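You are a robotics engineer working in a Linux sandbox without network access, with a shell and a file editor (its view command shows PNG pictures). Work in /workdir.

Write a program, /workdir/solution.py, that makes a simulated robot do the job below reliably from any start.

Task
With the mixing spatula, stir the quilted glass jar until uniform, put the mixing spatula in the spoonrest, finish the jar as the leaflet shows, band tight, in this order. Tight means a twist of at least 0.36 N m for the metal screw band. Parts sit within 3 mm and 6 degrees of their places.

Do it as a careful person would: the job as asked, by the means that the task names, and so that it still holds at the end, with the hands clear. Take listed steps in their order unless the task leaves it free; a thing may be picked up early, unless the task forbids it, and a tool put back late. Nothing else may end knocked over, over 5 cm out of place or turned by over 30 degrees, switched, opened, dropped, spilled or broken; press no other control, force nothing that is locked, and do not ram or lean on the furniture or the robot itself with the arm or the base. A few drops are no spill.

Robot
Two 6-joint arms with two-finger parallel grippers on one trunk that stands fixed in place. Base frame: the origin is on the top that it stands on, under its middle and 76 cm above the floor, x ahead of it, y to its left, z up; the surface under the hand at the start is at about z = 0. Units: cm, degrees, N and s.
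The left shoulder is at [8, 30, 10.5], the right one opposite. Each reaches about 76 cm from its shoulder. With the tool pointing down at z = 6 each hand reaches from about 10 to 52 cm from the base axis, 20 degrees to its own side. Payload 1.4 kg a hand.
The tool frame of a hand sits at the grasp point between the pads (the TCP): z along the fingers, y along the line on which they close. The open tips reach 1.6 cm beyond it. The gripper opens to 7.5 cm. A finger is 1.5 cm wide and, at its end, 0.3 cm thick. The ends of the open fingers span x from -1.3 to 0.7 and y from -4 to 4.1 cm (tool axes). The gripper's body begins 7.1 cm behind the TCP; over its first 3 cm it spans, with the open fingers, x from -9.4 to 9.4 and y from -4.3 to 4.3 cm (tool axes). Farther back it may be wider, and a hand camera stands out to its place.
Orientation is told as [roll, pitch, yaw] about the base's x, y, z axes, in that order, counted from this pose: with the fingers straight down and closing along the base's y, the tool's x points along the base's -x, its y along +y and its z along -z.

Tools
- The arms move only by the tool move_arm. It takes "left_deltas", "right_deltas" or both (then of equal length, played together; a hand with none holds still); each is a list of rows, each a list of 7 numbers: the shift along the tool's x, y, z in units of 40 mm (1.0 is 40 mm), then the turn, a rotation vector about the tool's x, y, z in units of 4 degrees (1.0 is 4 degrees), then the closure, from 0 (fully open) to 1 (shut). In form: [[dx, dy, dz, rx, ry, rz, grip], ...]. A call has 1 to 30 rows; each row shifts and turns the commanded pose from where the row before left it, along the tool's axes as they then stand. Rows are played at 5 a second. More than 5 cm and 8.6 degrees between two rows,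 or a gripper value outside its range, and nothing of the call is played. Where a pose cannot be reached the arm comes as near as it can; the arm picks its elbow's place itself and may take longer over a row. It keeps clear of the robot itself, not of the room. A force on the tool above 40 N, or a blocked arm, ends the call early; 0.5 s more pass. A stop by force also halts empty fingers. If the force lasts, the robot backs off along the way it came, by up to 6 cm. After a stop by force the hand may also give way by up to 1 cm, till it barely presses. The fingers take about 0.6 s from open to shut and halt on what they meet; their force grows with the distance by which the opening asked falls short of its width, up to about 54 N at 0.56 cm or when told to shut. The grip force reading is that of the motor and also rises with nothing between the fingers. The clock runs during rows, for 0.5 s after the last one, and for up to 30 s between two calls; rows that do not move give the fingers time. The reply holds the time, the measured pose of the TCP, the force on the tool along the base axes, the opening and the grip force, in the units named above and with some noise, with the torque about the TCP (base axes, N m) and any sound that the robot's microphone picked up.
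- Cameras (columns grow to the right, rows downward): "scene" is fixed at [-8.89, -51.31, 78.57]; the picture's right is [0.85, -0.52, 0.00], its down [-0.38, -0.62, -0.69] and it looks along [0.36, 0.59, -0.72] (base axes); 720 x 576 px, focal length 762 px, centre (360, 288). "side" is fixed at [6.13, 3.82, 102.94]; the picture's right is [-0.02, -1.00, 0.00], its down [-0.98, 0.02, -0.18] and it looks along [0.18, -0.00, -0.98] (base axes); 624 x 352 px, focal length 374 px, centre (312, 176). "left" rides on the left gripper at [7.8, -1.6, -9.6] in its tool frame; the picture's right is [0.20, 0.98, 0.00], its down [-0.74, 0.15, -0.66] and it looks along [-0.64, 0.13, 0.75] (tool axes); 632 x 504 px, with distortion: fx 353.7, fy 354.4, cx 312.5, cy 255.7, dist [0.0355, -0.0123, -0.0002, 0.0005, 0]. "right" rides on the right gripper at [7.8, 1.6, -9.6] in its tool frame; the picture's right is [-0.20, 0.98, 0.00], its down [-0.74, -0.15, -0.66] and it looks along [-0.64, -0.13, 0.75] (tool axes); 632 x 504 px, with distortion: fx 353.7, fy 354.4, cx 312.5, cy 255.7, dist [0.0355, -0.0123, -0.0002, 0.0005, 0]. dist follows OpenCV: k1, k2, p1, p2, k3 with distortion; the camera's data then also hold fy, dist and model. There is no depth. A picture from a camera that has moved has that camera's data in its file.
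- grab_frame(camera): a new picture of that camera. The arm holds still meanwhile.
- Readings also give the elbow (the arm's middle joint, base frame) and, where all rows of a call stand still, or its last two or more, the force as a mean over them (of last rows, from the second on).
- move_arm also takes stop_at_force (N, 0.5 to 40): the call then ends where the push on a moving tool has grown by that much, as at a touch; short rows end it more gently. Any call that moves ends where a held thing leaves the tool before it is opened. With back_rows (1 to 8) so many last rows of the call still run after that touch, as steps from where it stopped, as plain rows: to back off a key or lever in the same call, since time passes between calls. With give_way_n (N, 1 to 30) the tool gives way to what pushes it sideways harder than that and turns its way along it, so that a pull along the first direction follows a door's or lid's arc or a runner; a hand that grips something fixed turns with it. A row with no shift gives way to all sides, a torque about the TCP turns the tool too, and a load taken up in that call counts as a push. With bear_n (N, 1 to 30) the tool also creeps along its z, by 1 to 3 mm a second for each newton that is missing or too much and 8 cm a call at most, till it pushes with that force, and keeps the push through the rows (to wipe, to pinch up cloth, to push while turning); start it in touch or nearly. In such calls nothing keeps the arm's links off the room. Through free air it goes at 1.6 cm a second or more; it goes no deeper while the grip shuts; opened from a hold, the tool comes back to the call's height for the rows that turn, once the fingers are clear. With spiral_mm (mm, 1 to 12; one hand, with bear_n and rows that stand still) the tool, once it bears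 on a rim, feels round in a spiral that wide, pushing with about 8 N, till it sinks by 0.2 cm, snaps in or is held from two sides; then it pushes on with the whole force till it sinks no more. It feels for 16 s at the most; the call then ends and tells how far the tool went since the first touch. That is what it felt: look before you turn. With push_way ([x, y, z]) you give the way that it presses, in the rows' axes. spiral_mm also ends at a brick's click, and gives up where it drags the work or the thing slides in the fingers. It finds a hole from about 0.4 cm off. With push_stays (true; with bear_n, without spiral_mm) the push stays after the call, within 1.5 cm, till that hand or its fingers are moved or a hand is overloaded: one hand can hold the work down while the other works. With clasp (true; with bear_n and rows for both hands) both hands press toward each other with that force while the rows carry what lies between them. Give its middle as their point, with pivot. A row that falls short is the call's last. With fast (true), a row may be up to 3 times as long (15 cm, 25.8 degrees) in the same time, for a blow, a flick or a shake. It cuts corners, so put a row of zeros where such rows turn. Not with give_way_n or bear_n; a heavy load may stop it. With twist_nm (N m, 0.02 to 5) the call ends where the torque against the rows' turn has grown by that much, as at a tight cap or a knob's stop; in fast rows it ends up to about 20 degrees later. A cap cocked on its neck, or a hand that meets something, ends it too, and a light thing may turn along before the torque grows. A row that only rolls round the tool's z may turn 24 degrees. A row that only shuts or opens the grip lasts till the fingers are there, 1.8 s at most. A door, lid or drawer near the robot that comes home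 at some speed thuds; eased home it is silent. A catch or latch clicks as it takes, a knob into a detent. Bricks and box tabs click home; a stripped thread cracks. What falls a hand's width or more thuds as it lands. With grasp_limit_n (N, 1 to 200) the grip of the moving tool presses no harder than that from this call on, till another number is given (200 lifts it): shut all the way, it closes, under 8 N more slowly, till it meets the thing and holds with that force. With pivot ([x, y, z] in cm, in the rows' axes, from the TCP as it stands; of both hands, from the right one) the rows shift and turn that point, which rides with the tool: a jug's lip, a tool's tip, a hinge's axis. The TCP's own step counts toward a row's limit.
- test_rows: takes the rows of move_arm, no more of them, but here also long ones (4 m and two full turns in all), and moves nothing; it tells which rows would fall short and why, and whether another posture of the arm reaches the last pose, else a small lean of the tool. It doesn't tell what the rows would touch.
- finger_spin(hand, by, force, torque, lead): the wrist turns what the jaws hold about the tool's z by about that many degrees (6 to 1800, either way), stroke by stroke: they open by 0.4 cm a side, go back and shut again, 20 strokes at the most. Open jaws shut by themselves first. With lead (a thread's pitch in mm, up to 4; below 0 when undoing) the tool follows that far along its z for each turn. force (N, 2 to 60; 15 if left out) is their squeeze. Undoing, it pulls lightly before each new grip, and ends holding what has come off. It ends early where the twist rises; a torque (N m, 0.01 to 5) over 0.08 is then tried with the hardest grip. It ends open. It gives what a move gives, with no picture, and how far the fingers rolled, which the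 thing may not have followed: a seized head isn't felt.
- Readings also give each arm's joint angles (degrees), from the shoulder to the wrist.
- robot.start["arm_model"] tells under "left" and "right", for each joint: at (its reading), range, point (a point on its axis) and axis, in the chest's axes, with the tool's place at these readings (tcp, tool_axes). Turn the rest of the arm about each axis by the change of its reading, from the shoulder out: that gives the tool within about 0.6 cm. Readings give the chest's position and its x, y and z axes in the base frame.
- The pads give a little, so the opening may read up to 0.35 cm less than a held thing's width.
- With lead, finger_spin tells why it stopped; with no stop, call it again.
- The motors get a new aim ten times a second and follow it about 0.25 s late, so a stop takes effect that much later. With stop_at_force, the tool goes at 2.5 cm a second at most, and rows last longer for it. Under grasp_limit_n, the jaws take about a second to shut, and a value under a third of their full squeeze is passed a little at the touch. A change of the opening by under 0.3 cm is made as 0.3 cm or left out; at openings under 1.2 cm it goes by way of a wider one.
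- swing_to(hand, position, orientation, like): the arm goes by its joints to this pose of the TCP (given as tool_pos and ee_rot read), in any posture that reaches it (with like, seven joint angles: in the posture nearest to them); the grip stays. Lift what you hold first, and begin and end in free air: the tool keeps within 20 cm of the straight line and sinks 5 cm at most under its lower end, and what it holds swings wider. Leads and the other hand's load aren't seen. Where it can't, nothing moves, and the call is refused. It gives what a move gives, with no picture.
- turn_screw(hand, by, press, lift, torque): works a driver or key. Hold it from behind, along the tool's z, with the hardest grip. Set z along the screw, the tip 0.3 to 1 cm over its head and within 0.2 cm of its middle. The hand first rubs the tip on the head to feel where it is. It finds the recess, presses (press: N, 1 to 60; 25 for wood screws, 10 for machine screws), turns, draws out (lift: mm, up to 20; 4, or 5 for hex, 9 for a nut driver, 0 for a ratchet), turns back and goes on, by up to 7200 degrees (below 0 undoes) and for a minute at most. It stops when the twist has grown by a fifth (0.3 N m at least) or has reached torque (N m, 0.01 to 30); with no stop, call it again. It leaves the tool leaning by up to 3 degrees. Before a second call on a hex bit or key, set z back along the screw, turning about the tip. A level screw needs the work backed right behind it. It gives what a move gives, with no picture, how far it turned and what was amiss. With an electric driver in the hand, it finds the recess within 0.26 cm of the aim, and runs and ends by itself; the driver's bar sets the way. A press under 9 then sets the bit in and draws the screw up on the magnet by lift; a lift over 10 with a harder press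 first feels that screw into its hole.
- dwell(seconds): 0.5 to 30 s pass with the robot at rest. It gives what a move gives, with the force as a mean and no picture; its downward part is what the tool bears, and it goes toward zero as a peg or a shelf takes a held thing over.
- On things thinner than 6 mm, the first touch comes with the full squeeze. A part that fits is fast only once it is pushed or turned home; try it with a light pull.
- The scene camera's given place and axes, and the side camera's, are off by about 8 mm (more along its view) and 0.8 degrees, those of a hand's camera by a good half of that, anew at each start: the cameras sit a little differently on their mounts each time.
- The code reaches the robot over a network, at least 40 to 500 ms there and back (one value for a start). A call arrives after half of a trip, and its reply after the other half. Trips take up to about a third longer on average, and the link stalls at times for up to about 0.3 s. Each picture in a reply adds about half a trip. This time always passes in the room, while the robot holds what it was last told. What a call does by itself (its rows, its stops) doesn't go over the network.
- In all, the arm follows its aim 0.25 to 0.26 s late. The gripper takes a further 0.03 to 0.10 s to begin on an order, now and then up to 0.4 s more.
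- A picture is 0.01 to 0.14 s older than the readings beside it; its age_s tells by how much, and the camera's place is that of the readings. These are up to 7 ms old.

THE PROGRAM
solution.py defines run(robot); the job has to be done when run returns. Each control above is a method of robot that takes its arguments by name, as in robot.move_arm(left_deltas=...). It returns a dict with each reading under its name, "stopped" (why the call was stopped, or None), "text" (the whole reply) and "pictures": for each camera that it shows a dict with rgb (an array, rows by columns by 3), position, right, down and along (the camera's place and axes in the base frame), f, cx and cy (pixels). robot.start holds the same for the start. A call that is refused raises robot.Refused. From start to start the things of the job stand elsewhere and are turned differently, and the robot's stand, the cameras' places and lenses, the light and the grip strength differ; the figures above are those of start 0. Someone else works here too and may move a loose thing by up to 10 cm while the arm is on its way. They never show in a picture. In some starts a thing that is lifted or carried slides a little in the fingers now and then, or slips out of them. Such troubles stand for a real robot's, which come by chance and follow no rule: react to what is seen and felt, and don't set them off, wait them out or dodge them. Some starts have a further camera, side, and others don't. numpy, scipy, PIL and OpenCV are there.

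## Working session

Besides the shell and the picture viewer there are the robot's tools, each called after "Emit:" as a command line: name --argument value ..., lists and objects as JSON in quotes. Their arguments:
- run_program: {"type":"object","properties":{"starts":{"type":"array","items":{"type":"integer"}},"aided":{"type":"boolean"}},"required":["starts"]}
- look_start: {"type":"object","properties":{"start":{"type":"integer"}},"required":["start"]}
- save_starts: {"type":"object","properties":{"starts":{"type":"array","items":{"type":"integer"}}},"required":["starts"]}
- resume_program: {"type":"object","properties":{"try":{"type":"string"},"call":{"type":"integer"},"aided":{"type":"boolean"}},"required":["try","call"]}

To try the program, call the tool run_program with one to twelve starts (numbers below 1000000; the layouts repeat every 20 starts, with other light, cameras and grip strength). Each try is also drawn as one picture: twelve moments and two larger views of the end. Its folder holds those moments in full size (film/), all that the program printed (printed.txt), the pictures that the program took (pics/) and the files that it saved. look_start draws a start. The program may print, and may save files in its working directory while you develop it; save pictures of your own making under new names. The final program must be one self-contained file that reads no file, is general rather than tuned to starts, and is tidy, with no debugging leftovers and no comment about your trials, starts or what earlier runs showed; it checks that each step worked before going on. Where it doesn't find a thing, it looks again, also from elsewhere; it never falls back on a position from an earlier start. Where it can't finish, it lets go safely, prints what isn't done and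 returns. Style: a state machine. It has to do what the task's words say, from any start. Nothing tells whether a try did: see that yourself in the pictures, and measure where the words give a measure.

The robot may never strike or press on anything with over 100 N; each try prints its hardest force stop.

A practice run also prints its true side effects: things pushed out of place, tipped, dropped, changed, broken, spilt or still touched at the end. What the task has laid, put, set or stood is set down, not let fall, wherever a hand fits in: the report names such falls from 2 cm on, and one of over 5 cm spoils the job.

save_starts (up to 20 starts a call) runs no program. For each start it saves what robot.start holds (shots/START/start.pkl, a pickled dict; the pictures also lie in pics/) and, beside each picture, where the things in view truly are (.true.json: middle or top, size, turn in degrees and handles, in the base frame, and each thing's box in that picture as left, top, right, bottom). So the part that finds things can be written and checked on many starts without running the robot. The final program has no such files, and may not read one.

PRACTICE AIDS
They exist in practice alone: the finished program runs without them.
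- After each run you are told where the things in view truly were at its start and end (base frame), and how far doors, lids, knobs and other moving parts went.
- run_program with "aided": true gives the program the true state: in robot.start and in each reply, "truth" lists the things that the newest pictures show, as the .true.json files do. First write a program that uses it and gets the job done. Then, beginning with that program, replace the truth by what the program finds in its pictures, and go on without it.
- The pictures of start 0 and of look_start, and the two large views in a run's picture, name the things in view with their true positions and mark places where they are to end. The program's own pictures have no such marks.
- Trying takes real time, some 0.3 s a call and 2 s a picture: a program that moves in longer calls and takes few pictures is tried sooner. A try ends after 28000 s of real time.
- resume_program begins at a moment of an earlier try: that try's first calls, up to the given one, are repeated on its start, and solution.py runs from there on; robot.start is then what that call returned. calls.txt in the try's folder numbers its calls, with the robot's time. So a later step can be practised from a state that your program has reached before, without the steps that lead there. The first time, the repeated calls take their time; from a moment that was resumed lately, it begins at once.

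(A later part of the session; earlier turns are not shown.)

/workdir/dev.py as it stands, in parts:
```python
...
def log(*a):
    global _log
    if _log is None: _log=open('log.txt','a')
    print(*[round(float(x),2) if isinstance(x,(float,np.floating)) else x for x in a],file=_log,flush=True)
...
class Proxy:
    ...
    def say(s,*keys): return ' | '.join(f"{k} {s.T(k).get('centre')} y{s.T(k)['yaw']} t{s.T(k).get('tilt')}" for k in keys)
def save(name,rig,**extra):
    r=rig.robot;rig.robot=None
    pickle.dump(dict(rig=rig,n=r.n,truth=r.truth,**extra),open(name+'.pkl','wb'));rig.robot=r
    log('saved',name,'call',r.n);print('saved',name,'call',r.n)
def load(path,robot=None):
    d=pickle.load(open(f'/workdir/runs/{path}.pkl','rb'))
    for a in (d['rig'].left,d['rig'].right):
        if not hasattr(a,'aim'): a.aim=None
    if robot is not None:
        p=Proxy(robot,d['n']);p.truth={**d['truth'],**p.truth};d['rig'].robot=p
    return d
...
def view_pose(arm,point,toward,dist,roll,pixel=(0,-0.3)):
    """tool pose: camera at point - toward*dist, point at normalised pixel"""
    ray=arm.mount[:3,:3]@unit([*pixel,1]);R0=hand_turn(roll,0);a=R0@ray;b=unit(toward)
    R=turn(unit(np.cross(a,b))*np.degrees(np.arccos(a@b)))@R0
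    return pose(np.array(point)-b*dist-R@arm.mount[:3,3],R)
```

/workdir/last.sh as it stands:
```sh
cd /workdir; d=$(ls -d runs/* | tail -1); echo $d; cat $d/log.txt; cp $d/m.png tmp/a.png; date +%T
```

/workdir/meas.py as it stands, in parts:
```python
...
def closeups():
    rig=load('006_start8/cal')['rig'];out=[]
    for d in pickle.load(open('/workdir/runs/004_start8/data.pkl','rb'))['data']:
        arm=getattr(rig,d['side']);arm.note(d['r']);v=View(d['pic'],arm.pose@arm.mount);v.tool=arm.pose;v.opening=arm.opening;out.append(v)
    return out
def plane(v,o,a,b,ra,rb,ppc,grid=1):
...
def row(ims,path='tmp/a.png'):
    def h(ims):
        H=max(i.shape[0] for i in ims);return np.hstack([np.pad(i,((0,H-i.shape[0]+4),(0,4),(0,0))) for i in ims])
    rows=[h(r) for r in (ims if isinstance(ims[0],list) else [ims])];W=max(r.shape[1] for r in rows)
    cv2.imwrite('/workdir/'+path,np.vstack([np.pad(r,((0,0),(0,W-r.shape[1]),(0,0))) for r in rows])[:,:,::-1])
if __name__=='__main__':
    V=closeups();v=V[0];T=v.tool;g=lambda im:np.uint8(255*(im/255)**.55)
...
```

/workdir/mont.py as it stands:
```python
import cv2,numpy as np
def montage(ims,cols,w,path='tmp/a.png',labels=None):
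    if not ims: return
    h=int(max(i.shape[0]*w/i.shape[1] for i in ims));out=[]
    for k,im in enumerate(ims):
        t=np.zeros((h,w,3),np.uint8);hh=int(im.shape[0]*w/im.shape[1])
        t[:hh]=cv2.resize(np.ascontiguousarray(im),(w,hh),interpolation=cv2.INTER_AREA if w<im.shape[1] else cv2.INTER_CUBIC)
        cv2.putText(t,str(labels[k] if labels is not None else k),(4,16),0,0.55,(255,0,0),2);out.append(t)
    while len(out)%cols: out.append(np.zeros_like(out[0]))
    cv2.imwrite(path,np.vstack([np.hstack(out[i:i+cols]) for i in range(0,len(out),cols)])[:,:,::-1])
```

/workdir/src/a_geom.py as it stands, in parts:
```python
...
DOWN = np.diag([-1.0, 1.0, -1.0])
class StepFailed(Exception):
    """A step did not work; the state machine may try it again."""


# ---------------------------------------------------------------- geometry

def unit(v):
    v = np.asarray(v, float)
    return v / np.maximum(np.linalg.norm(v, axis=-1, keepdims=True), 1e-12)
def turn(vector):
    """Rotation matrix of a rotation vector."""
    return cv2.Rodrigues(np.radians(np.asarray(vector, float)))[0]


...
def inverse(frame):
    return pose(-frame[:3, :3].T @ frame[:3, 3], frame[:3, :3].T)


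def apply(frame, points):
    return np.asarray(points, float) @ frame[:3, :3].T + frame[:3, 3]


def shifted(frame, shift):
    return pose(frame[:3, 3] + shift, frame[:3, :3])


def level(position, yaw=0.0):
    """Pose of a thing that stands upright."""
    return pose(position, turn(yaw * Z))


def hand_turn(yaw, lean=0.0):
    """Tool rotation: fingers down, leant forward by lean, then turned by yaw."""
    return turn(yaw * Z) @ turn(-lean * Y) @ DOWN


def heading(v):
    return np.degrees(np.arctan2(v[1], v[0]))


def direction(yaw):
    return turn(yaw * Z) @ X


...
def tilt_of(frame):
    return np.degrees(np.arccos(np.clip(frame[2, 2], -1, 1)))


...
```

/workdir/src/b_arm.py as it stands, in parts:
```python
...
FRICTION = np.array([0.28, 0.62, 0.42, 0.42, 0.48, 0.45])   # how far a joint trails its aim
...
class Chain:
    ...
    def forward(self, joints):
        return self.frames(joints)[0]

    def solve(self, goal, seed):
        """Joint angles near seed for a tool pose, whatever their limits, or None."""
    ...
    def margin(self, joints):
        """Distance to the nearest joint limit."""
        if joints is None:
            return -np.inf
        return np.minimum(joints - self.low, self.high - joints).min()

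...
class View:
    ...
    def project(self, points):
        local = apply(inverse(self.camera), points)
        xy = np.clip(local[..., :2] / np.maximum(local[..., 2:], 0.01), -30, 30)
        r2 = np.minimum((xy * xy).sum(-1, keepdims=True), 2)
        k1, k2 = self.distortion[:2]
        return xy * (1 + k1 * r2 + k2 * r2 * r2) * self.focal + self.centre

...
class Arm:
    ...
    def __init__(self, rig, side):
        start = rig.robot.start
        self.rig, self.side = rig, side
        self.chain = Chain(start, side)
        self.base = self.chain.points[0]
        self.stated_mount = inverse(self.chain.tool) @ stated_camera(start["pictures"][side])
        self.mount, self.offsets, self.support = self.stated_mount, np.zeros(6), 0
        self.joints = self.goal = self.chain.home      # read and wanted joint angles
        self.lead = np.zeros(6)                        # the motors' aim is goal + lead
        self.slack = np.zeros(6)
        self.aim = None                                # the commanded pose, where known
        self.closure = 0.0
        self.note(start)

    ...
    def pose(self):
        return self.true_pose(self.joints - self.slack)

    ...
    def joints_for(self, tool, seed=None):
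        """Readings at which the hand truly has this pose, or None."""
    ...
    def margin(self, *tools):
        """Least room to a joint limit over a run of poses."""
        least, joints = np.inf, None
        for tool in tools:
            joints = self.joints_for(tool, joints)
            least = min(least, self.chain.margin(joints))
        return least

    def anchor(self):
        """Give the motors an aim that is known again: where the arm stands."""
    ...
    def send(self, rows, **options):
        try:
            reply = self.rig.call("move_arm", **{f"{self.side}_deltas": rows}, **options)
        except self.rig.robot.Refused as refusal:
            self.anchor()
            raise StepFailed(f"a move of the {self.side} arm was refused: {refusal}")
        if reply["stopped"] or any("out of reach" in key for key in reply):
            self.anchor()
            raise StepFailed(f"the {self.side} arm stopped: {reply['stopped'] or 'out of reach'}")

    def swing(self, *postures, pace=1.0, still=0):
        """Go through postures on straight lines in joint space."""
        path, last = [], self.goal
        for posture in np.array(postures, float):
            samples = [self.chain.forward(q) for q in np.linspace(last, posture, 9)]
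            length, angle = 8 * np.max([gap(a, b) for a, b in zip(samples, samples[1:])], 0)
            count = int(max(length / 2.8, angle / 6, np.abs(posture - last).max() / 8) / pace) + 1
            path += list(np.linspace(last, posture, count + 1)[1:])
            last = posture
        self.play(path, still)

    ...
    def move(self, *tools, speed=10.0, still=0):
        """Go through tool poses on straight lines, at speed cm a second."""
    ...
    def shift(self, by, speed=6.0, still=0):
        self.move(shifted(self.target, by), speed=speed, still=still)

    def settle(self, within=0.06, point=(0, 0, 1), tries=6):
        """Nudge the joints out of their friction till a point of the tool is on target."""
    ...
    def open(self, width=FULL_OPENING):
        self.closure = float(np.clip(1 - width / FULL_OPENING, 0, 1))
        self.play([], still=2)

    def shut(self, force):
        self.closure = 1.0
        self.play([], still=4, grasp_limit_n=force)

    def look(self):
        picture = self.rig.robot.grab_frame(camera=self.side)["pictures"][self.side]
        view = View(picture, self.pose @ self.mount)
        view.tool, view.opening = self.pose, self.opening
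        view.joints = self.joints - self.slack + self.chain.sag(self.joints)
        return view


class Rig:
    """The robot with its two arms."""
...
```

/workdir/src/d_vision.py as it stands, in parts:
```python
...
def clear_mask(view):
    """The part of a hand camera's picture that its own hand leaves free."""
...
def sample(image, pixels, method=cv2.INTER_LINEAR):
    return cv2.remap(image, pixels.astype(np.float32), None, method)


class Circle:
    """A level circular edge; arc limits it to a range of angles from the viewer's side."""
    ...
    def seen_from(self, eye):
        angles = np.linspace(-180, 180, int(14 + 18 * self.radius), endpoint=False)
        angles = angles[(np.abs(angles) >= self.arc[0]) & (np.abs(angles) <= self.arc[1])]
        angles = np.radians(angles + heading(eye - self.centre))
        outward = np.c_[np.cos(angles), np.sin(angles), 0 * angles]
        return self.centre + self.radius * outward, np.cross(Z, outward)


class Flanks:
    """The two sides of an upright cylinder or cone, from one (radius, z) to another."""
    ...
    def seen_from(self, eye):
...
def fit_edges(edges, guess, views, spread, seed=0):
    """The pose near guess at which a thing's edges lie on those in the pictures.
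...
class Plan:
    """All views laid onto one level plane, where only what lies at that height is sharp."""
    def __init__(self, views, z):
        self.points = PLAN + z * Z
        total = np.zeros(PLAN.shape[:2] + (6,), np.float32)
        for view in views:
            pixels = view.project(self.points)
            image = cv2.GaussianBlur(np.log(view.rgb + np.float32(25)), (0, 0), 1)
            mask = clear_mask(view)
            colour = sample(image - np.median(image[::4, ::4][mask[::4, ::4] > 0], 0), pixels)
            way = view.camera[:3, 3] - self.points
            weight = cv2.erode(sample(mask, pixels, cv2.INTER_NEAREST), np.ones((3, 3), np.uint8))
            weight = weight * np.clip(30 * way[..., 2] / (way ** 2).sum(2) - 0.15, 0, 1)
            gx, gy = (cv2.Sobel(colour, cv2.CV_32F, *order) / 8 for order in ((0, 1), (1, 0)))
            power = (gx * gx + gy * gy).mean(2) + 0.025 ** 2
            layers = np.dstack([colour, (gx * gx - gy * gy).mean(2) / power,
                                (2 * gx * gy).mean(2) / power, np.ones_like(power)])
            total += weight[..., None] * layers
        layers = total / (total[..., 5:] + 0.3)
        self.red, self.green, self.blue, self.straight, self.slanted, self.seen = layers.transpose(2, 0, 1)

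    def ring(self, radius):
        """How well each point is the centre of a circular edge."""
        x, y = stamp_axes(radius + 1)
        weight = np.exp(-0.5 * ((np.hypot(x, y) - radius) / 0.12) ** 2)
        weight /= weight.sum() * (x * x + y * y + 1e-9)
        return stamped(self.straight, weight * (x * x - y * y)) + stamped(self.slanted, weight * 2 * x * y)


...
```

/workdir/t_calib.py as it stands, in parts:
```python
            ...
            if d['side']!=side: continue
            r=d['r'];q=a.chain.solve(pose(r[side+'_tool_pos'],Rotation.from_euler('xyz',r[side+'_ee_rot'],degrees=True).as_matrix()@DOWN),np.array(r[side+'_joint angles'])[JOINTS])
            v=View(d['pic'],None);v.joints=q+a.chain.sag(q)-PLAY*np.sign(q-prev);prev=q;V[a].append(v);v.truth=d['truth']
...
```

View /workdir/tmp/a.png

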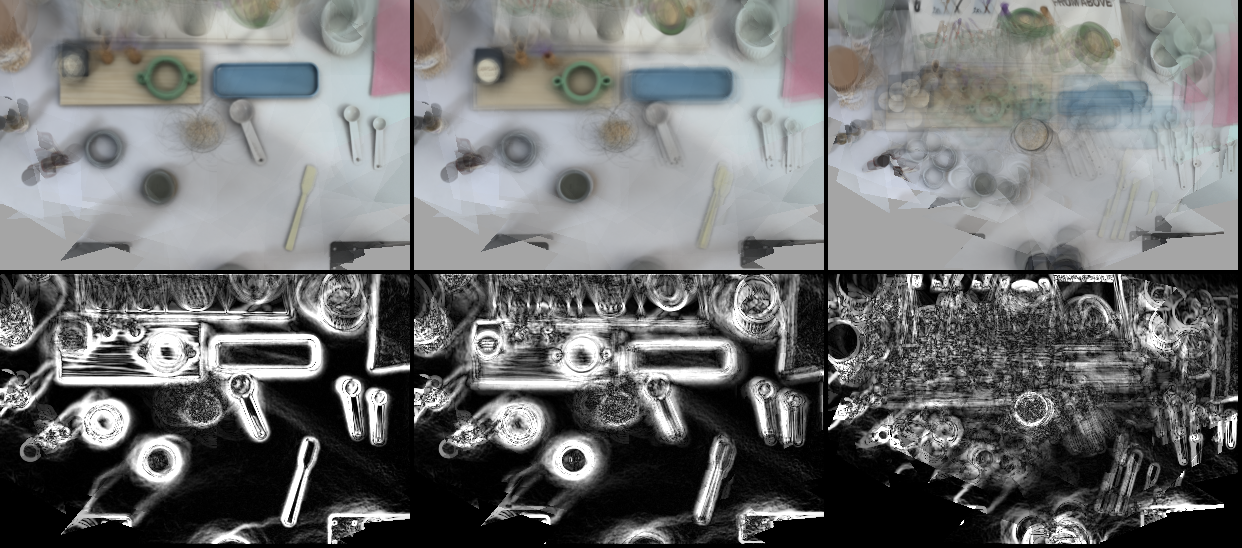

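```bash
cd /workdir; sed -i 's/(gx \* gx + gy \* gy).mean(2) + 0.025 \*\* 2/(gx * gx + gy * gy).mean(2) + 0.05 ** 2/' src/d_vision.py; cat >> meas.py <<'E'
def overlay(v,edges,frame,size=420,pad=25):
    eye=apply(inverse(frame),v.camera[:3,3]);P=v.project(apply(frame,np.vstack([e.seen_from(eye)[0] for e in edges])))
    Q=np.clip(P,0,(632,504));c=(Q.min(0)+Q.max(0))/2;h=(Q.max(0)-Q.min(0)).max()/2+pad;s=size/2/h
    im=cv2.warpAffine(v.rgb,np.array([[s,0,size/2-s*c[0]],[0,s,size/2-s*c[1]]]),(size,size),flags=cv2.INTER_CUBIC)
    ok=sample(clear_mask(v),P[None],cv2.INTER_NEAREST)[0]
    for p,o in zip((P-c)*s+size/2,ok):
        if abs(p).max()<5000: cv2.circle(im,tuple((p*16).astype(int)),12,(255,0,0) if o else (0,80,255),-1,cv2.LINE_AA,4)
    return im
def rzmap(items,rr,zz,ppc=80,arc=(0,180)):
    Rg,Zg=np.meshgrid(np.arange(*rr,1/ppc),np.arange(zz[1],zz[0],-1/ppc));tot=0;n=1e-6
    for v,F in items:
        im=cv2.GaussianBlur(np.log(v.rgb+np.float32(25)),(0,0),.7);g=np.sqrt(((cv2.Sobel(im,5,1,0)/8)**2+(cv2.Sobel(im,5,0,1)/8)**2).mean(2));g=g/(g+.06);m=np.float32(clear_mask(v))
        h=heading(apply(inverse(F),v.camera[:3,3]))
        for a in np.arange(-175,180,10):
            if not arc[0]<=abs(a)<=arc[1]: continue
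            uv=v.project(apply(F,Rg[...,None]*direction(a+h)+Zg[...,None]*Z));w=sample(m,uv).min();tot=tot+w*sample(g,uv,cv2.INTER_CUBIC);n+=w
    im=tot/n;im=cv2.applyColorMap(np.uint8(255*(im-im.min())/np.ptp(im)),cv2.COLORMAP_TURBO)[:,:,::-1].copy()
    for r in np.arange(np.ceil(rr[0]*2)/2,rr[1],.5):
        for z in np.arange(np.ceil(zz[0]*2)/2,zz[1],.5):
            p=(int((r-rr[0])*ppc),int((zz[1]-z)*ppc));cv2.circle(im,p,1,(255,255,255),-1)
            if r%1==0 and z%1==0: cv2.putText(im,'%g,%g'%(r,z),p,0,.35,(255,255,255),1)
    return im
E
python - <<'E'
s=open('/workdir/meas.py').read();a=s.index("if __name__");b=s.index("def overlay");open('/workdir/meas.py','w').write(s[:a]+s[b:])
E
cat > t.py <<'E'
from meas import *
C=closeups()
LID=[Circle(3.4,-.08),Circle(2.55,-.05)]
BAND=[Circle(2.85,1.6),Circle(3.5,1.45,arc=(100,180)),Circle(3.65,.1,arc=(0,80))]
JAR=[Circle(3.2,10.0),Flanks((2.95,.6),(3.28,7))]
ims=[[],[]]
for E,k,p,z in((LID,23,[26,14.8,2.2],0),(BAND,22,[28.5,24.9,0],1.6),(JAR,24,[31.1,5.1,0],10.1)):
    t=time.time();F,s=fit_edges(E,level(p),[C[k]],[.5,.5,.3,0,0,0]);print(F[:3,3]-p,s,time.time()-t);ims[0].append(overlay(C[k],E,F,480,10))
    ims[1].append(plane(C[k],F[:3,3]+z*Z,X,Y,(-4,4),(-4,4),60))
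row(ims)
E
python t.py
```

```text
[-0.41 -0.07 -0.09] 0.6109393329503132 0.09603190422058105
[-0.25 -0.12 -0.05] 0.6259365464995935 0.06112837791442871
[-0.34 -0.23 -0.58] 0.6971799258391302 0.0626974105834961
```

View /workdir/tmp/a.png

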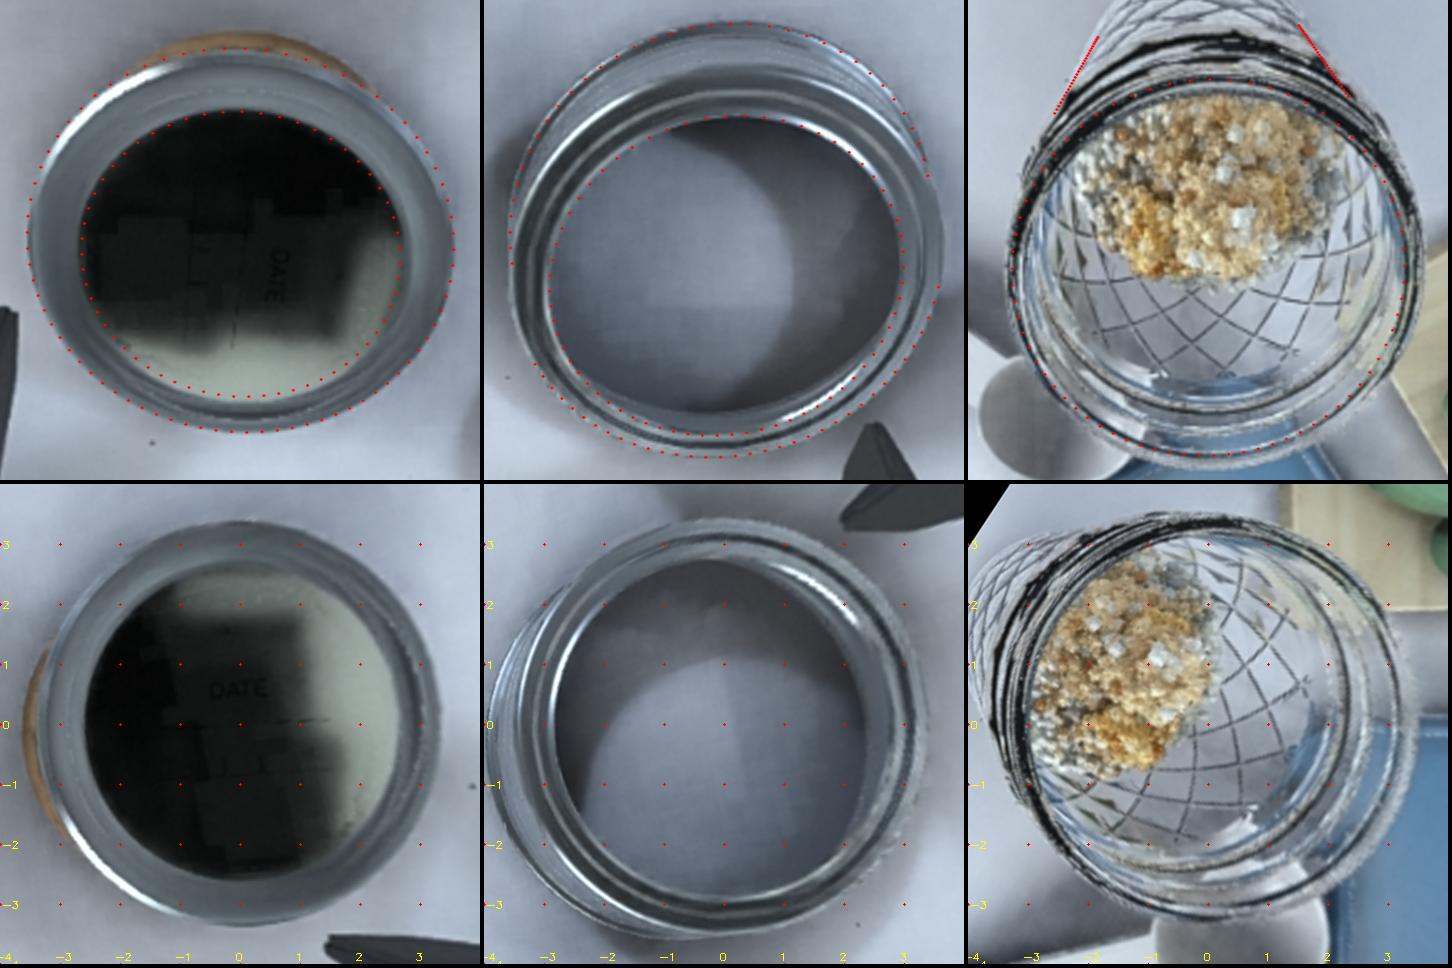

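```bash
cd /workdir
cat > src/e_things.py <<'E'
LID=[Circle(3.38,-.08),Circle(2.66,-.05)]
BAND=[Circle(2.85,1.6),Circle(3.5,1.45,arc=(100,180)),Circle(3.65,.1,arc=(0,80))]
JAR=[Circle(3.28,10.0,arc=(100,180)),Flanks((2.95,.6),(3.28,7))]
E
cat > solution.py <<'E'
import sys; sys.path.insert(0,'/workdir')
from meas import *
def run(robot):
    d=load('006_start8/cal',robot);rig=d['rig'];R=rig.robot;L=rig.left;O=rig.right
    ims=[];V={}
    def st(tag): log(tag,R.say('flat metal lid','quilted','band'),'tcp',L.pose[:3,3],'w',L.opening,'F',L.force,'T',L.torque)
    def see(tag,E,F,sp,a=L):
        v=a.look();V[tag]=v;G,s=fit_edges(E,F,[v],sp);ims.append(overlay(v,E,G,360));log(len(ims)-1,tag,G[:3,3],round(tilt_of(G),1),s);st('   ');return G
    try:
        L.anchor();O.anchor();jar=level([31.1,5.1,0])
        for k,(yaw,el) in enumerate(((-130,60),(-90,45),(-45,45),(-10,60),(35,60))):
            T=view_pose(L,[31.1,5.1,6.5],direction(yaw)*np.cos(np.radians(el))-Z*np.sin(np.radians(el)),22,yaw);q=L.joints_for(T);log(T[:3,3],q)
            L.swing(q,still=2);see('jar%d'%k,JAR,jar,[.4,.4,.3,0,0,0])
        jar,s=fit_edges(JAR,jar,list(V.values()),[.4,.4,.3,0,0,0]);log('jar',jar[:3,3],s)
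        lid=level([26,14.8,2.2]);H=hand_turn(10,0)
        L.swing(L.joints_for(pose(lid[:3,3]+11*Z,H)));L.move(pose(lid[:3,3]+4*Z+2*direction(10),H),still=2);lid=see('lid0',LID,lid,[.4,.4,.3,0,0,0])
        L.move(pose(lid[:3,3]+2.2*Z,H),speed=4,still=2);lid=see('lid1',LID,lid,[.2,.2,.2,0,0,0])
        L.move(pose(lid[:3,3]+.8*Z,H),speed=2);L.settle(.08);see('lid2',LID,lid,[.2,.2,.2,2,2,0])
        L.shut(20);lid=see('lid3',LID,lid,[.2,.2,.2,2,2,0]);hold=inverse(L.pose)@lid
        L.shift([0,0,10]);hold=inverse(L.pose)@see('lid4',LID,L.pose@hold,[.2,.2,.2,4,4,0]);log('hold',hold[:3,3])
        top=level(jar[:3,3]+10.3*Z)
        L.move(shifted(top,1.5*Z)@inverse(hold),speed=6,still=2);see('lid5',LID,L.pose@hold,[.2,.2,.2,4,4,0])
        O.swing(O.joints_for(pose([24,-12,9],hand_turn(65,55))),still=2);see('o0',JAR,jar,[.4,.4,.3,0,0,0],O)
        save('lidheld',rig,V=V,hold=hold,jar=jar)
        L.move(shifted(top,.3*Z)@inverse(hold),speed=2);L.settle(.06);see('o1',JAR,jar,[.4,.4,.3,0,0,0],O)
        L.shift([0,0,-.9],speed=1,still=3);see('lid6',LID,L.pose@hold,[.2,.2,.2,4,4,0])
        L.open();L.shift([0,0,3],speed=3,still=2);top=see('lid7',LID,top,[.2,.2,.2,4,4,0]);see('o2',JAR,jar,[.4,.4,.3,0,0,0],O)
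        save('lidon',rig,V=V,top=top,jar=jar)
        band=level([28.5,24.9,0]);H=hand_turn(-20,0)
        L.move(pose(band[:3,3]+13*Z,H),pose(band[:3,3]+6*Z+2*direction(-20),H),still=2);band=see('band0',BAND,band,[.4,.4,.3,0,0,0])
        L.move(pose(band[:3,3]+3.7*Z,H),speed=4,still=2);band=see('band1',BAND,band,[.2,.2,.2,0,0,0])
        L.move(pose(band[:3,3]+3.4*Z,H),speed=2);L.settle(.08);L.shift([0,0,-1.3],speed=2,still=2);see('band2',BAND,band,[.2,.2,.2,0,0,0])
        L.shut(40);band=see('band3',BAND,band,[.2,.2,.2,1,1,0]);hold=inverse(L.pose)@band
        L.shift([0,0,11.5]);hold=inverse(L.pose)@see('band4',BAND,L.pose@hold,[.2,.2,.2,2,2,0]);log('hold',hold[:3,3])
        L.move(level(top[:3,3]+1*Z)@inverse(hold),speed=6,still=2);see('band5',LID,top,[.2,.2,.2,1,1,0])
        save('bandheld',rig,V=V,hold=hold,jar=jar,top=top)
    finally: montage(ims,6,260,'m.png')
E
```

```text
(no output)
```

Emit:
resume_program --try "006_start8" --call 62 --aided true

```text
start 8: the program crashed; ended at 125 s after 10 calls; force stops 0; side effects: none; picture: runs/015_start8/film.png
truly, at the start (base frame, cm): mixing spatula middle [24.7, -13.4, 0.3], turned -8.0 degrees; quilted glass jar middle [31.1, 5.1, 5.1], turned -90.0 degrees; spoonrest inside top [42.0, -7.5, 0.4], turned -90.0 degrees; flat metal lid middle [26.0, 14.8, 2.1], turned -86.0 degrees; round scrub label middle [42.6, 30.9, 3.9], turned -88.0 degrees; jar collar middle [41.9, 12.6, 1.7], turned -88.0 degrees; small wooden scoop middle [46.0, 24.6, 4.5], turned -88.0 degrees; essential oil vial middle [46.1, 19.1, 3.6], turned -88.0 degrees; metal screw band middle [28.5, 24.9, 0.8], turned -60.0 degrees; jar finishing board middle [42.5, 20.0, 2.0], turned -88.0 degrees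; lid middle [33.5, 41.5, 7.5], turned -80.0 degrees; vanilla cap middle [26.0, 34.5, 9.8], turned -78.0 degrees; medium measuring spoon middle [30.9, -25.0, 0.6], turned 7.0 degrees; small measuring spoon middle [29.1, -29.9, 0.5], turned -2.0 degrees; lavender oil bottle middle [33.5, 41.5, 4.0], turned -80.0 degrees; vanilla extract bottle middle [26.0, 34.5, 5.1], turned -78.0 degrees
truly, at the end (base frame, cm): mixing spatula middle [24.7, -13.4, 0.3], turned -8.0 degrees; quilted glass jar middle [31.1, 5.1, 5.1], turned -90.0 degrees; spoonrest inside top [42.0, -7.5, 0.4], turned -90.0 degrees; flat metal lid middle [26.0, 14.8, 2.1], turned -86.0 degrees; round scrub label middle [42.6, 30.9, 3.9], turned -88.0 degrees; jar collar middle [41.9, 12.6, 1.7], turned -88.0 degrees; small wooden scoop middle [46.0, 24.6, 4.5], turned -88.0 degrees; essential oil vial middle [46.1, 19.1, 3.6], turned -88.0 degrees; metal screw band middle [28.5, 24.9, 0.8], turned -60.0 degrees; large measuring spoon middle [31.5, -4.2, 0.9], turned 20.0 degrees; small measuring spoon middle [29.1, -29.9, 0.5], turned -2.0 degrees; medium measuring spoon middle [30.9, -25.0, 0.6], turned 7.0 degrees; wooden lid rest middle [26.0, 14.8, 1.0], turned -86.0 degrees; spoonrest middle [42.0, -7.5, 0.6], turned -90.0 degrees; kitchen scale middle [27.5, -47.5, 0.9], turned -90.0 degrees; jar finishing board middle [42.5, 20.0, 2.0], turned -88.0 degrees
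Traceback (most recent call last):
  File "/workdir/src/b_arm.py", line 206, in send
    reply = self.rig.call("move_arm", **{f"{self.side}_deltas": rows}, **options)
  File "/workdir/src/b_arm.py", line 285, in call
    reply = getattr(self.robot, name)(**arguments)
  File "/workdir/dev.py", line 24, in f
    try: rep=getattr(s.r,name)(**kw)
             ~~~~~~~~~~~~~~~~~^^^^^^
Refused: row 1 steps farther than a row can; nothing moved

During handling of the above exception, another exception occurred:

Traceback (most recent call last):
  File "solution.py", line 13, in run
    L.swing(q,still=2);see('jar%d'%k,JAR,jar,[.4,.4,.3,0,0,0])
    ~~~~~~~^^^^^^^^^^^
  File "/workdir/src/b_arm.py", line 223, in swing
    self.play(path, still)
    ~~~~~~~~~^^^^^^^^^^^^^
  File "/workdir/src/b_arm.py", line 193, in play
    self.send(rows, **options)
    ~~~~~~~~~^^^^^^^^^^^^^^^^^
  File "/workdir/src/b_arm.py", line 209, in send
    raise StepFailed(f"a move of the {self.side} arm was refused: {refusal}")
core.StepFailed: a move of the left arm was refused: row 1 steps farther than a row can; nothing moved
```

```bash
sh /workdir/last.sh | sed 's/flat metal //; s/ y-90.0 t0//'
```

```text
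runs/015_start8
[32.91  6.26 16.91] [ 44.77  25.15  62.22  95.64  83.06 -86.87]
0 jar0 [30.04  4.63 -1.06] 0.0 0.62
    lid [26.0, 14.8, 2.1] y-86.0 t0 | quilted [31.1, 5.1, 5.1] | band [28.5, 24.9, 0.8] y-60.0 t0 tcp [35.12  3.78 16.77] w 7.51 F [-1.89  1.63 -1.36] T [0.03 0.05 0.03]
[31.7   9.77 16.03] [ 33.93   9.24  85.24  75.93  69.85 -57.12]
1 jar1 [30.5   4.61 -0.7 ] 0.0 0.71
    lid [26.0, 14.8, 2.1] y-86.0 t0 | quilted [31.1, 5.1, 5.1] | band [28.5, 24.9, 0.8] y-60.0 t0 tcp [34.3   7.95 16.33] w 7.51 F [ 1.22 -1.41  0.73] T [ 0.01 -0.05  0.02]
[28.23  8.83 16.03] [40.9  -1.73 97.95 62.3  84.08 -5.7 ]
2 jar2 [30.79  4.84 -0.36] 0.0 0.7
    lid [26.0, 14.8, 2.1] y-86.0 t0 | quilted [31.1, 5.1, 5.1] | band [28.5, 24.9, 0.8] y-60.0 t0 tcp [30.54  6.85 16.78] w 7.51 F [ 1.59 -0.75  0.94] T [0.01 0.01 0.01]
[29.19  6.09 16.91] [41.14 15.85 75.22 80.85 88.77 29.74]
# 71 move_arm REFUSED row 1 steps farther than a row can; nothing moved
17:39:04
```

View /workdir/tmp/a.png

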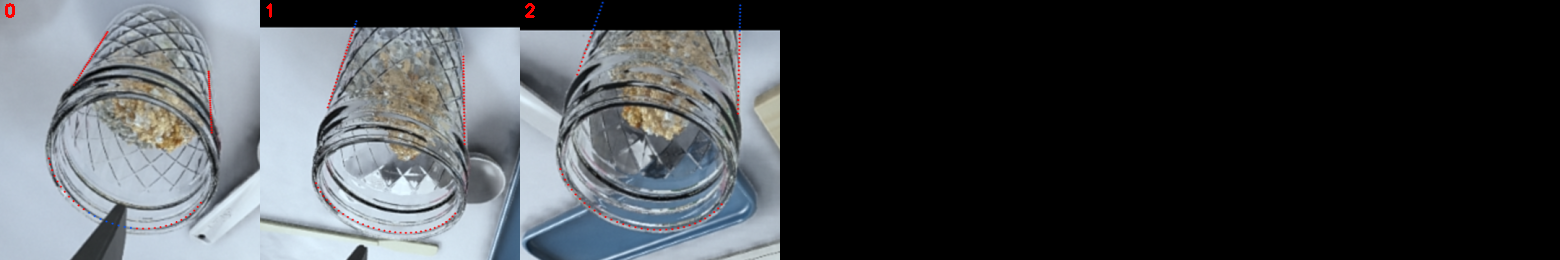

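```bash
cd /workdir; python - <<'E'
s=open('src/b_arm.py').read()
s=s.replace("""        path, last = [], self.goal
        for posture in np.array(postures, float):
""","""        if min(self.chain.margin(posture) for posture in postures) < 0:
            raise StepFailed(f"the {self.side} arm cannot take the posture it needs")
        path, last = [], self.goal
        for posture in np.array(postures, float):
""")
s=s.replace("""        if reply["stopped"] or any("out of reach" in key for key in reply):
            self.anchor()
            raise StepFailed(""","""        if reply["stopped"] or any("out of reach" in key for key in reply):
            self.anchor()
            raise Stopped(""")
open('src/b_arm.py','w').write(s)
s=open('src/a_geom.py').read()
s=s.replace('''again."""

''','''again."""


class Stopped(StepFailed):
    """The robot ended a move early."""

''',1)
open('src/a_geom.py','w').write(s)
s=open('dev.py').read()
s=s.replace("    if robot is not None:\n","    if hasattr(robot,'adopt'): robot.adopt(d['rig'])\n    if robot is not None:\n")
open('dev.py','w').write(s)
s=open('solution.py').read()
s=s.replace("((-130,60),(-90,45),(-45,45),(-10,60),(35,60))","((-130,45),(-90,45),(-45,45),(-10,55),(35,50))").replace(",22,yaw)",",22,yaw,(0,-.2))")
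open('solution.py','w').write(s)
E
cat > dry.py <<'E'
"""kinematic dry run of solution.py"""
import os,runpy
from dev import *
class Fake:
    class Refused(Exception): pass
    def __init__(s): s.start=pickle.load(open('/workdir/shots/8/start.pkl','rb'));s.t=0;s.adopt(Rig(s))
    def adopt(s,rig):
        s.c={a.side:a.chain for a in(rig.left,rig.right)};s.q={a.side:a.goal.copy() for a in(rig.left,rig.right)};s.w={a.side:a.opening for a in(rig.left,rig.right)}
        s.aim={a.side:a.chain.forward(a.goal) if a.aim is None else a.aim for a in(rig.left,rig.right)}
    def rep(s):
        r=dict(stopped=None,t=s.t)
        for k in s.c:
            T=s.c[k].forward(s.q[k]);r.update({k+'_tool_pos':T[:3,3],k+'_ee_rot':Rotation.from_matrix(T[:3,:3]@DOWN).as_euler('xyz',degrees=True),k+'_joint angles':np.insert(s.q[k],2,0),k+'_wrist_force':[0,0,0],k+'_wrist_torque':[0,0,0],k+'_grip_width':s.w[k],k+'_grip_force':0})
        return r
    def move_arm(s,**kw):
        for k in s.c:
            for row in kw.get(k+'_deltas',[]):
                row=np.array(row)
                if np.linalg.norm(row[:3])*4>5 or np.linalg.norm(row[3:6])*4>8.6: raise s.Refused('row too long %s'%row)
                s.aim[k]=s.aim[k]@pose(row[:3]*4,turn(row[3:6]*4));q=s.c[k].solve(s.aim[k],s.q[k]);s.q[k]=np.clip(s.q[k],q-FRICTION,q+FRICTION);s.w[k]=7.5*(1-row[6]);s.t+=.2
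        s.t+=.9;return s.rep()
    def swing_to(s,hand,position,orientation,like):
        s.aim[hand]=pose(position,Rotation.from_euler('xyz',orientation,degrees=True).as_matrix()@DOWN);return s.rep()
    def dwell(s,seconds): return s.rep()
    def grab_frame(s,camera): return dict(stopped=None,pictures={camera:{**s.start['pictures'][camera],'rgb':np.full_like(s.start['pictures'][camera]['rgb'],128)}})
os.makedirs('/tmp/dry',exist_ok=True);os.chdir('/tmp/dry');open('log.txt','w')
f=Fake();runpy.run_path('/workdir/solution.py')['run'](f);print('dry ok',round(f.t),'s')
E
python dry.py 2>&1 | tail -5
```

```text
    L.swing(q,still=2);see('jar%d'%k,JAR,jar,[.4,.4,.3,0,0,0])
    ~~~~~~~^^^^^^^^^^^
  File "/workdir/src/b_arm.py", line 217, in swing
    raise StepFailed(f"the {self.side} arm cannot take the posture it needs")
core.StepFailed: the left arm cannot take the posture it needs
```

```bash
cd /workdir; tail -1 /tmp/dry/log.txt; sed -i 's/(-130,45),(-90,45),(-45,45),(-10,55),(35,50)/(-115,45),(-80,45),(-45,50),(-10,50),(25,45)/' solution.py; python dry.py 2>&1 | tail -5;  tail -1 /tmp/dry/log.txt
```

```text
[34.78  8.88 15.04] [ 35.34  23.91  67.95  93.36  74.21 -98.67]
saved lidheld call 89
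saved lidon call 100
saved bandheld call 113
dry ok 65 s
saved bandheld call 113
```

Emit:
resume_program --try "006_start8" --call 62 --aided true

```text
start 8: the program crashed; ended at 108 s after 0 calls; force stops 0; side effects: none; picture: runs/016_start8/film.png
truly, at the start (base frame, cm): mixing spatula middle [24.7, -13.4, 0.3], turned -8.0 degrees; quilted glass jar middle [31.1, 5.1, 5.1], turned -90.0 degrees; spoonrest inside top [42.0, -7.5, 0.4], turned -90.0 degrees; flat metal lid middle [26.0, 14.8, 2.1], turned -86.0 degrees; round scrub label middle [42.6, 30.9, 3.9], turned -88.0 degrees; jar collar middle [41.9, 12.6, 1.7], turned -88.0 degrees; small wooden scoop middle [46.0, 24.6, 4.5], turned -88.0 degrees; essential oil vial middle [46.1, 19.1, 3.6], turned -88.0 degrees; metal screw band middle [28.5, 24.9, 0.8], turned -60.0 degrees; jar finishing board middle [42.5, 20.0, 2.0], turned -88.0 degrees; lid middle [33.5, 41.5, 7.5], turned -80.0 degrees; vanilla cap middle [26.0, 34.5, 9.8], turned -78.0 degrees; medium measuring spoon middle [30.9, -25.0, 0.6], turned 7.0 degrees; small measuring spoon middle [29.1, -29.9, 0.5], turned -2.0 degrees; lavender oil bottle middle [33.5, 41.5, 4.0], turned -80.0 degrees; vanilla extract bottle middle [26.0, 34.5, 5.1], turned -78.0 degrees
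truly, at the end (base frame, cm): mixing spatula middle [24.7, -13.4, 0.3], turned -8.0 degrees; quilted glass jar middle [31.1, 5.1, 5.1], turned -90.0 degrees; spoonrest inside top [42.0, -7.5, 0.4], turned -90.0 degrees; flat metal lid middle [26.0, 14.8, 2.1], turned -86.0 degrees; round scrub label middle [42.6, 30.9, 3.9], turned -88.0 degrees; jar collar middle [41.9, 12.6, 1.7], turned -88.0 degrees; small wooden scoop middle [46.0, 24.6, 4.5], turned -88.0 degrees; essential oil vial middle [46.1, 19.1, 3.6], turned -88.0 degrees; metal screw band middle [28.5, 24.9, 0.8], turned -60.0 degrees; vanilla cap middle [26.0, 34.5, 9.8], turned -78.0 degrees; vanilla extract bottle middle [26.0, 34.5, 5.1], turned -78.0 degrees; lid middle [33.5, 41.5, 7.5], turned -80.0 degrees; small measuring spoon middle [29.1, -29.9, 0.5], turned -2.0 degrees; medium measuring spoon middle [30.9, -25.0, 0.6], turned 7.0 degrees; lavender oil bottle middle [33.5, 41.5, 4.0], turned -80.0 degrees; lid middle [30.0, 48.5, 7.5], turned -105.0 degrees
Traceback (most recent call last):
  File "solution.py", line 4, in run
    d=load('006_start8/cal',robot);rig=d['rig'];R=rig.robot;L=rig.left;O=rig.right
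  File "/workdir/dev.py", line 43, in load
    if hasattr(robot,'adopt'): robot.adopt(d['rig'])
                               ~~~~~~~~~~~^^^^^^^^^^
TypeError: Robot.__getattr__.<locals>.call() takes 0 positional arguments but 1 was given
```

```bash
sh /workdir/last.sh | sed 's/flat metal //; s/ y-90.0 t0//; s/| band .28.5, 24.9, 0.8. y-60.0 t0//; s/lid .26.0, 14.8, 2.1. y-86.0 t0//; s/| quilted .31.1, 5.1, 5.1.//'
```

```text
runs/016_start8
17:45:29cat: runs/016_start8/log.txt: No such file or directory
cp: cannot stat 'runs/016_start8/m.png': No such file or directory
```

View /workdir/tmp/a.png

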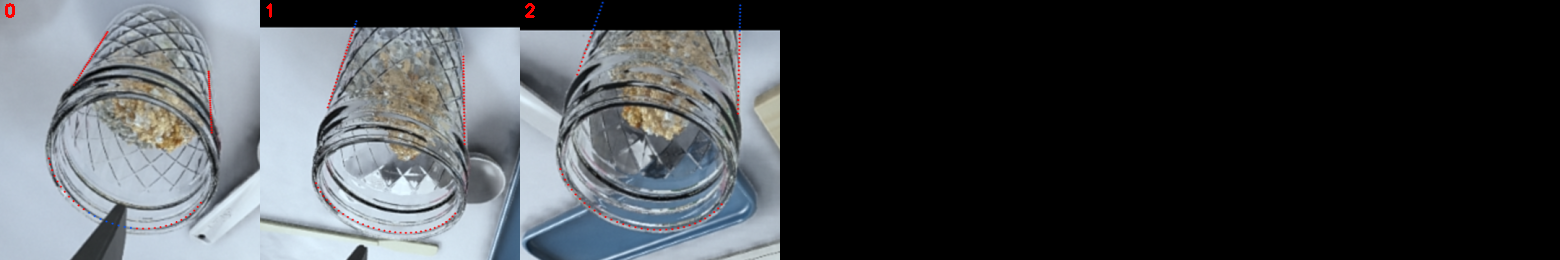

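```bash
cd /workdir; sed -i "s/if hasattr(robot,'adopt')/if type(robot).__name__=='Fake'/" dev.py; python dry.py | tail -1
```

```text
dry ok 65 s
```

Emit:
resume_program --try "006_start8" --call 62 --aided true

```text
start 8: the program ran to its end; ended at 197 s after 58 calls; force stops 0; side effects: scrub jar/cap is still touched; picture: runs/017_start8/film.png
truly, at the start (base frame, cm): mixing spatula middle [24.7, -13.4, 0.3], turned -8.0 degrees; quilted glass jar middle [31.1, 5.1, 5.1], turned -90.0 degrees; spoonrest inside top [42.0, -7.5, 0.4], turned -90.0 degrees; flat metal lid middle [26.0, 14.8, 2.1], turned -86.0 degrees; round scrub label middle [42.6, 30.9, 3.9], turned -88.0 degrees; jar collar middle [41.9, 12.6, 1.7], turned -88.0 degrees; small wooden scoop middle [46.0, 24.6, 4.5], turned -88.0 degrees; essential oil vial middle [46.1, 19.1, 3.6], turned -88.0 degrees; metal screw band middle [28.5, 24.9, 0.8], turned -60.0 degrees; jar finishing board middle [42.5, 20.0, 2.0], turned -88.0 degrees; lid middle [33.5, 41.5, 7.5], turned -80.0 degrees; vanilla cap middle [26.0, 34.5, 9.8], turned -78.0 degrees; medium measuring spoon middle [30.9, -25.0, 0.6], turned 7.0 degrees; small measuring spoon middle [29.1, -29.9, 0.5], turned -2.0 degrees; lavender oil bottle middle [33.5, 41.5, 4.0], turned -80.0 degrees; vanilla extract bottle middle [26.0, 34.5, 5.1], turned -78.0 degrees
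truly, at the end (base frame, cm): mixing spatula middle [24.7, -13.4, 0.3], turned -8.0 degrees; quilted glass jar middle [31.1, 5.1, 5.1], turned -90.0 degrees; spoonrest inside top [42.0, -7.5, 0.4], turned -90.0 degrees; flat metal lid middle [30.6, 5.3, 10.2], turned -87.0 degrees; round scrub label middle [42.6, 30.9, 3.9], turned -88.0 degrees; jar collar middle [41.9, 12.6, 1.7], turned -88.0 degrees; small wooden scoop middle [46.0, 24.6, 4.5], turned -88.0 degrees; essential oil vial middle [46.1, 19.1, 3.6], turned -88.0 degrees; metal screw band middle [30.6, 5.2, 11.7], turned -60.0 degrees; large measuring spoon middle [31.5, -4.2, 0.9], turned 20.0 degrees; wooden lid rest middle [26.0, 14.8, 1.0], turned -86.0 degrees; medium measuring spoon middle [30.9, -25.0, 0.6], turned 7.0 degrees; spoonrest middle [42.0, -7.5, 0.6], turned -90.0 degrees; small measuring spoon middle [29.1, -29.9, 0.5], turned -2.0 degrees; jar finishing board middle [42.5, 20.0, 2.0], turned -88.0 degrees; jar leaflet middle [59.5, 7.6, 13.3], turned -90.0 degrees
saved lidheld call 91
saved lidon call 105
saved bandheld call 120
```

```bash
sh /workdir/last.sh | sed 's/flat metal //; s/ y-90.0 t0//; s/| band .28.5, 24.9, 0.8. y-60.0 t0//; s/lid .26.0, 14.8, 2.1. y-86.0 t0//; s/| quilted .31.1, 5.1, 5.1.//'
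```

```text
runs/017_start8
[33.68  9.71 15.04] [ 34.86  18.98  74.77  87.39  73.21 -83.63]
0 jar0 [30.43  4.7  -0.64] 0.0 0.7
       tcp [33.64  9.67 15.04] w 7.51 F [-0.9   0.77 -0.38] T [-0.01 -0.01  0.02]
[30.57 10.35 15.04] [ 36.23   8.3   88.38  74.31  75.31 -45.98]
1 jar1 [30.63  4.61 -0.53] 0.0 0.67
       tcp [30.57 10.29 15.06] w 7.51 F [ 1.61 -0.94  0.49] T [-0.03 -0.02 -0.02]
[28.2   8.56 15.47] [41.28  8.15 87.79 73.   83.95 -6.04]
2 jar2 [31.13  4.56 -0.5 ] 0.0 0.67
       tcp [28.18  8.59 15.53] w 7.51 F [-0.53  0.88 -0.88] T [ 0.03 -0.02  0.01]
[26.74  6.27 15.47] [45.06  7.07 89.09 71.68 91.52 32.04]
3 jar3 [31.08  4.75 -0.68] 0.0 0.67
       tcp [26.7   6.26 15.45] w 7.51 F [ 1.52 -0.79  0.92] T [0.   0.04 0.  ]
[26.17  3.23 15.04] [ 52.23   9.19  87.33  74.66 103.46  73.01]
4 jar4 [31.47  5.5  -0.62] 0.0 0.67
       tcp [26.07  3.26 14.95] w 7.51 F [-1.3  1.   0. ] T [-0.05 -0.03  0.02]
jar [30.62  4.98  0.03] 0.52
5 lid0 [25.77 14.75  1.94] 0.0 0.72
       tcp [28.05 15.16  6.2 ] w 7.51 F [ 0.09 -0.31  0.33] T [ 0.02 -0.02  0.02]
6 lid1 [25.78 14.74  1.98] 0.0 0.7
       tcp [25.79 14.76  4.16] w 7.51 F [ 1.71 -0.45 -0.2 ] T [ 0.05  0.   -0.02]
7 lid2 [25.78 14.78  1.99] 0.7 0.72
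       tcp [25.81 14.72  2.74] w 7.51 F [ 0.8 -0.6 -0.6] T [0.01 0.   0.01]
8 lid3 [25.79 14.74  2.  ] 0.7 0.74
       tcp [25.83 14.71  2.75] w 6.62 F [ 0.02  0.01 -0.27] T [-0.01  0.01 -0.04]
9 lid4 [25.68 14.82 11.95] 0.9 0.75
    lid [25.8, 14.9, 12.0] y-85.0 t0   tcp [25.72 14.79 12.7 ] w 6.62 F [ 0.3 -0.4 -0.7] T [-0.04 -0.04  0.02]
hold [0.03 0.04 0.75]
10 lid5 [30.53  5.01 11.73] 0.3 0.76
    lid [30.8, 5.1, 11.9] y-86.0 t1   tcp [30.58  4.98 12.48] w 6.62 F [-1.19  1.74 -1.04] T [-0.01  0.01 -0.02]
11 o0 [30.41  4.8   0.16] 0.0 0.76
    lid [30.8, 5.1, 12.0] y-86.0 t1   tcp [30.58  4.95 12.49] w 6.62 F [-1.37  0.99 -0.97] T [ 0.   -0.04 -0.03]
saved lidheld call 91
12 o1 [30.4   4.81  0.18] 0.0 0.72
    lid [30.9, 5.1, 11.0] y-86.0 t1   tcp [30.7   4.94 11.54] w 6.62 F [-1.5  0.7  2.4] T [0.09 0.02 0.02]
13 lid6 [30.52  5.15 10.69] 0.3 0.76
    lid [30.7, 5.2, 11.0] y-86.0 t0 | quilted [31.0, 5.2, 5.1] y-90.0 t2  tcp [30.55  5.12 11.45] w 6.62 F [ 2.   -0.55 11.05] T [ 0.36  0.03 -0.02]
14 lid7 [30.32  5.24  9.99] 0.4 0.77
    lid [30.6, 5.3, 10.2] y-87.0 t0   tcp [30.59  5.1  13.16] w 7.51 F [-1.41  1.32 -1.08] T [-0.03  0.02  0.01]
15 o2 [30.37  4.81  0.2 ] 0.0 0.71
    lid [30.6, 5.3, 10.2] y-87.0 t0   tcp [30.59  5.1  13.16] w 7.51 F [-1.41  1.32 -1.08] T [-0.03  0.02  0.01]
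saved lidon call 105
16 band0 [28.23 24.75 -0.02] 0.0 0.65
    lid [30.6, 5.3, 10.2] y-87.0 t0   tcp [30.41 24.17  5.98] w 7.51 F [0.18 0.49 0.38] T [0.02 0.05 0.01]
17 band1 [28.28 24.74 -0.02] 0.0 0.72
    lid [30.6, 5.3, 10.2] y-87.0 t0   tcp [28.23 24.72  3.65] w 7.51 F [ 1.75 -0.19  0.05] T [0.03 0.03 0.01]
18 band2 [28.3  24.72 -0.05] 0.0 0.69
    lid [30.6, 5.3, 10.2] y-87.0 t0   tcp [28.31 24.76  2.01] w 7.51 F [-0.01 -0.1   0.66] T [ 0.02 -0.01 -0.03]
19 band3 [28.29 24.77 -0.04] 0.2 0.68
    lid [30.6, 5.3, 10.2] y-87.0 t0   tcp [28.26 24.78  1.92] w 7.22 F [-0.54  0.    1.22] T [-0.03  0.02  0.01]
20 band4 [28.17 24.84 11.55] 0.3 0.71
    lid [30.6, 5.3, 10.2] y-87.0 t0  | band [28.4, 24.9, 12.3] y-60.0 t0 tcp [28.19 24.84 13.45] w 7.22 F [ 0.2  0.1 -1.2] T [-0.02  0.02 -0.01]
hold [0.01 0.   1.9 ]
21 band5 [30.13  5.17 10.12] 1.0 0.61
    lid [30.6, 5.3, 10.2] y-87.0 t0  | band [30.6, 5.2, 11.7] y-60.0 t0 tcp [30.17  5.17 12.81] w 7.2 F [-1.8   1.81 -0.97] T [ 0.01 -0.01 -0.05]
saved bandheld call 120
17:54:48
```

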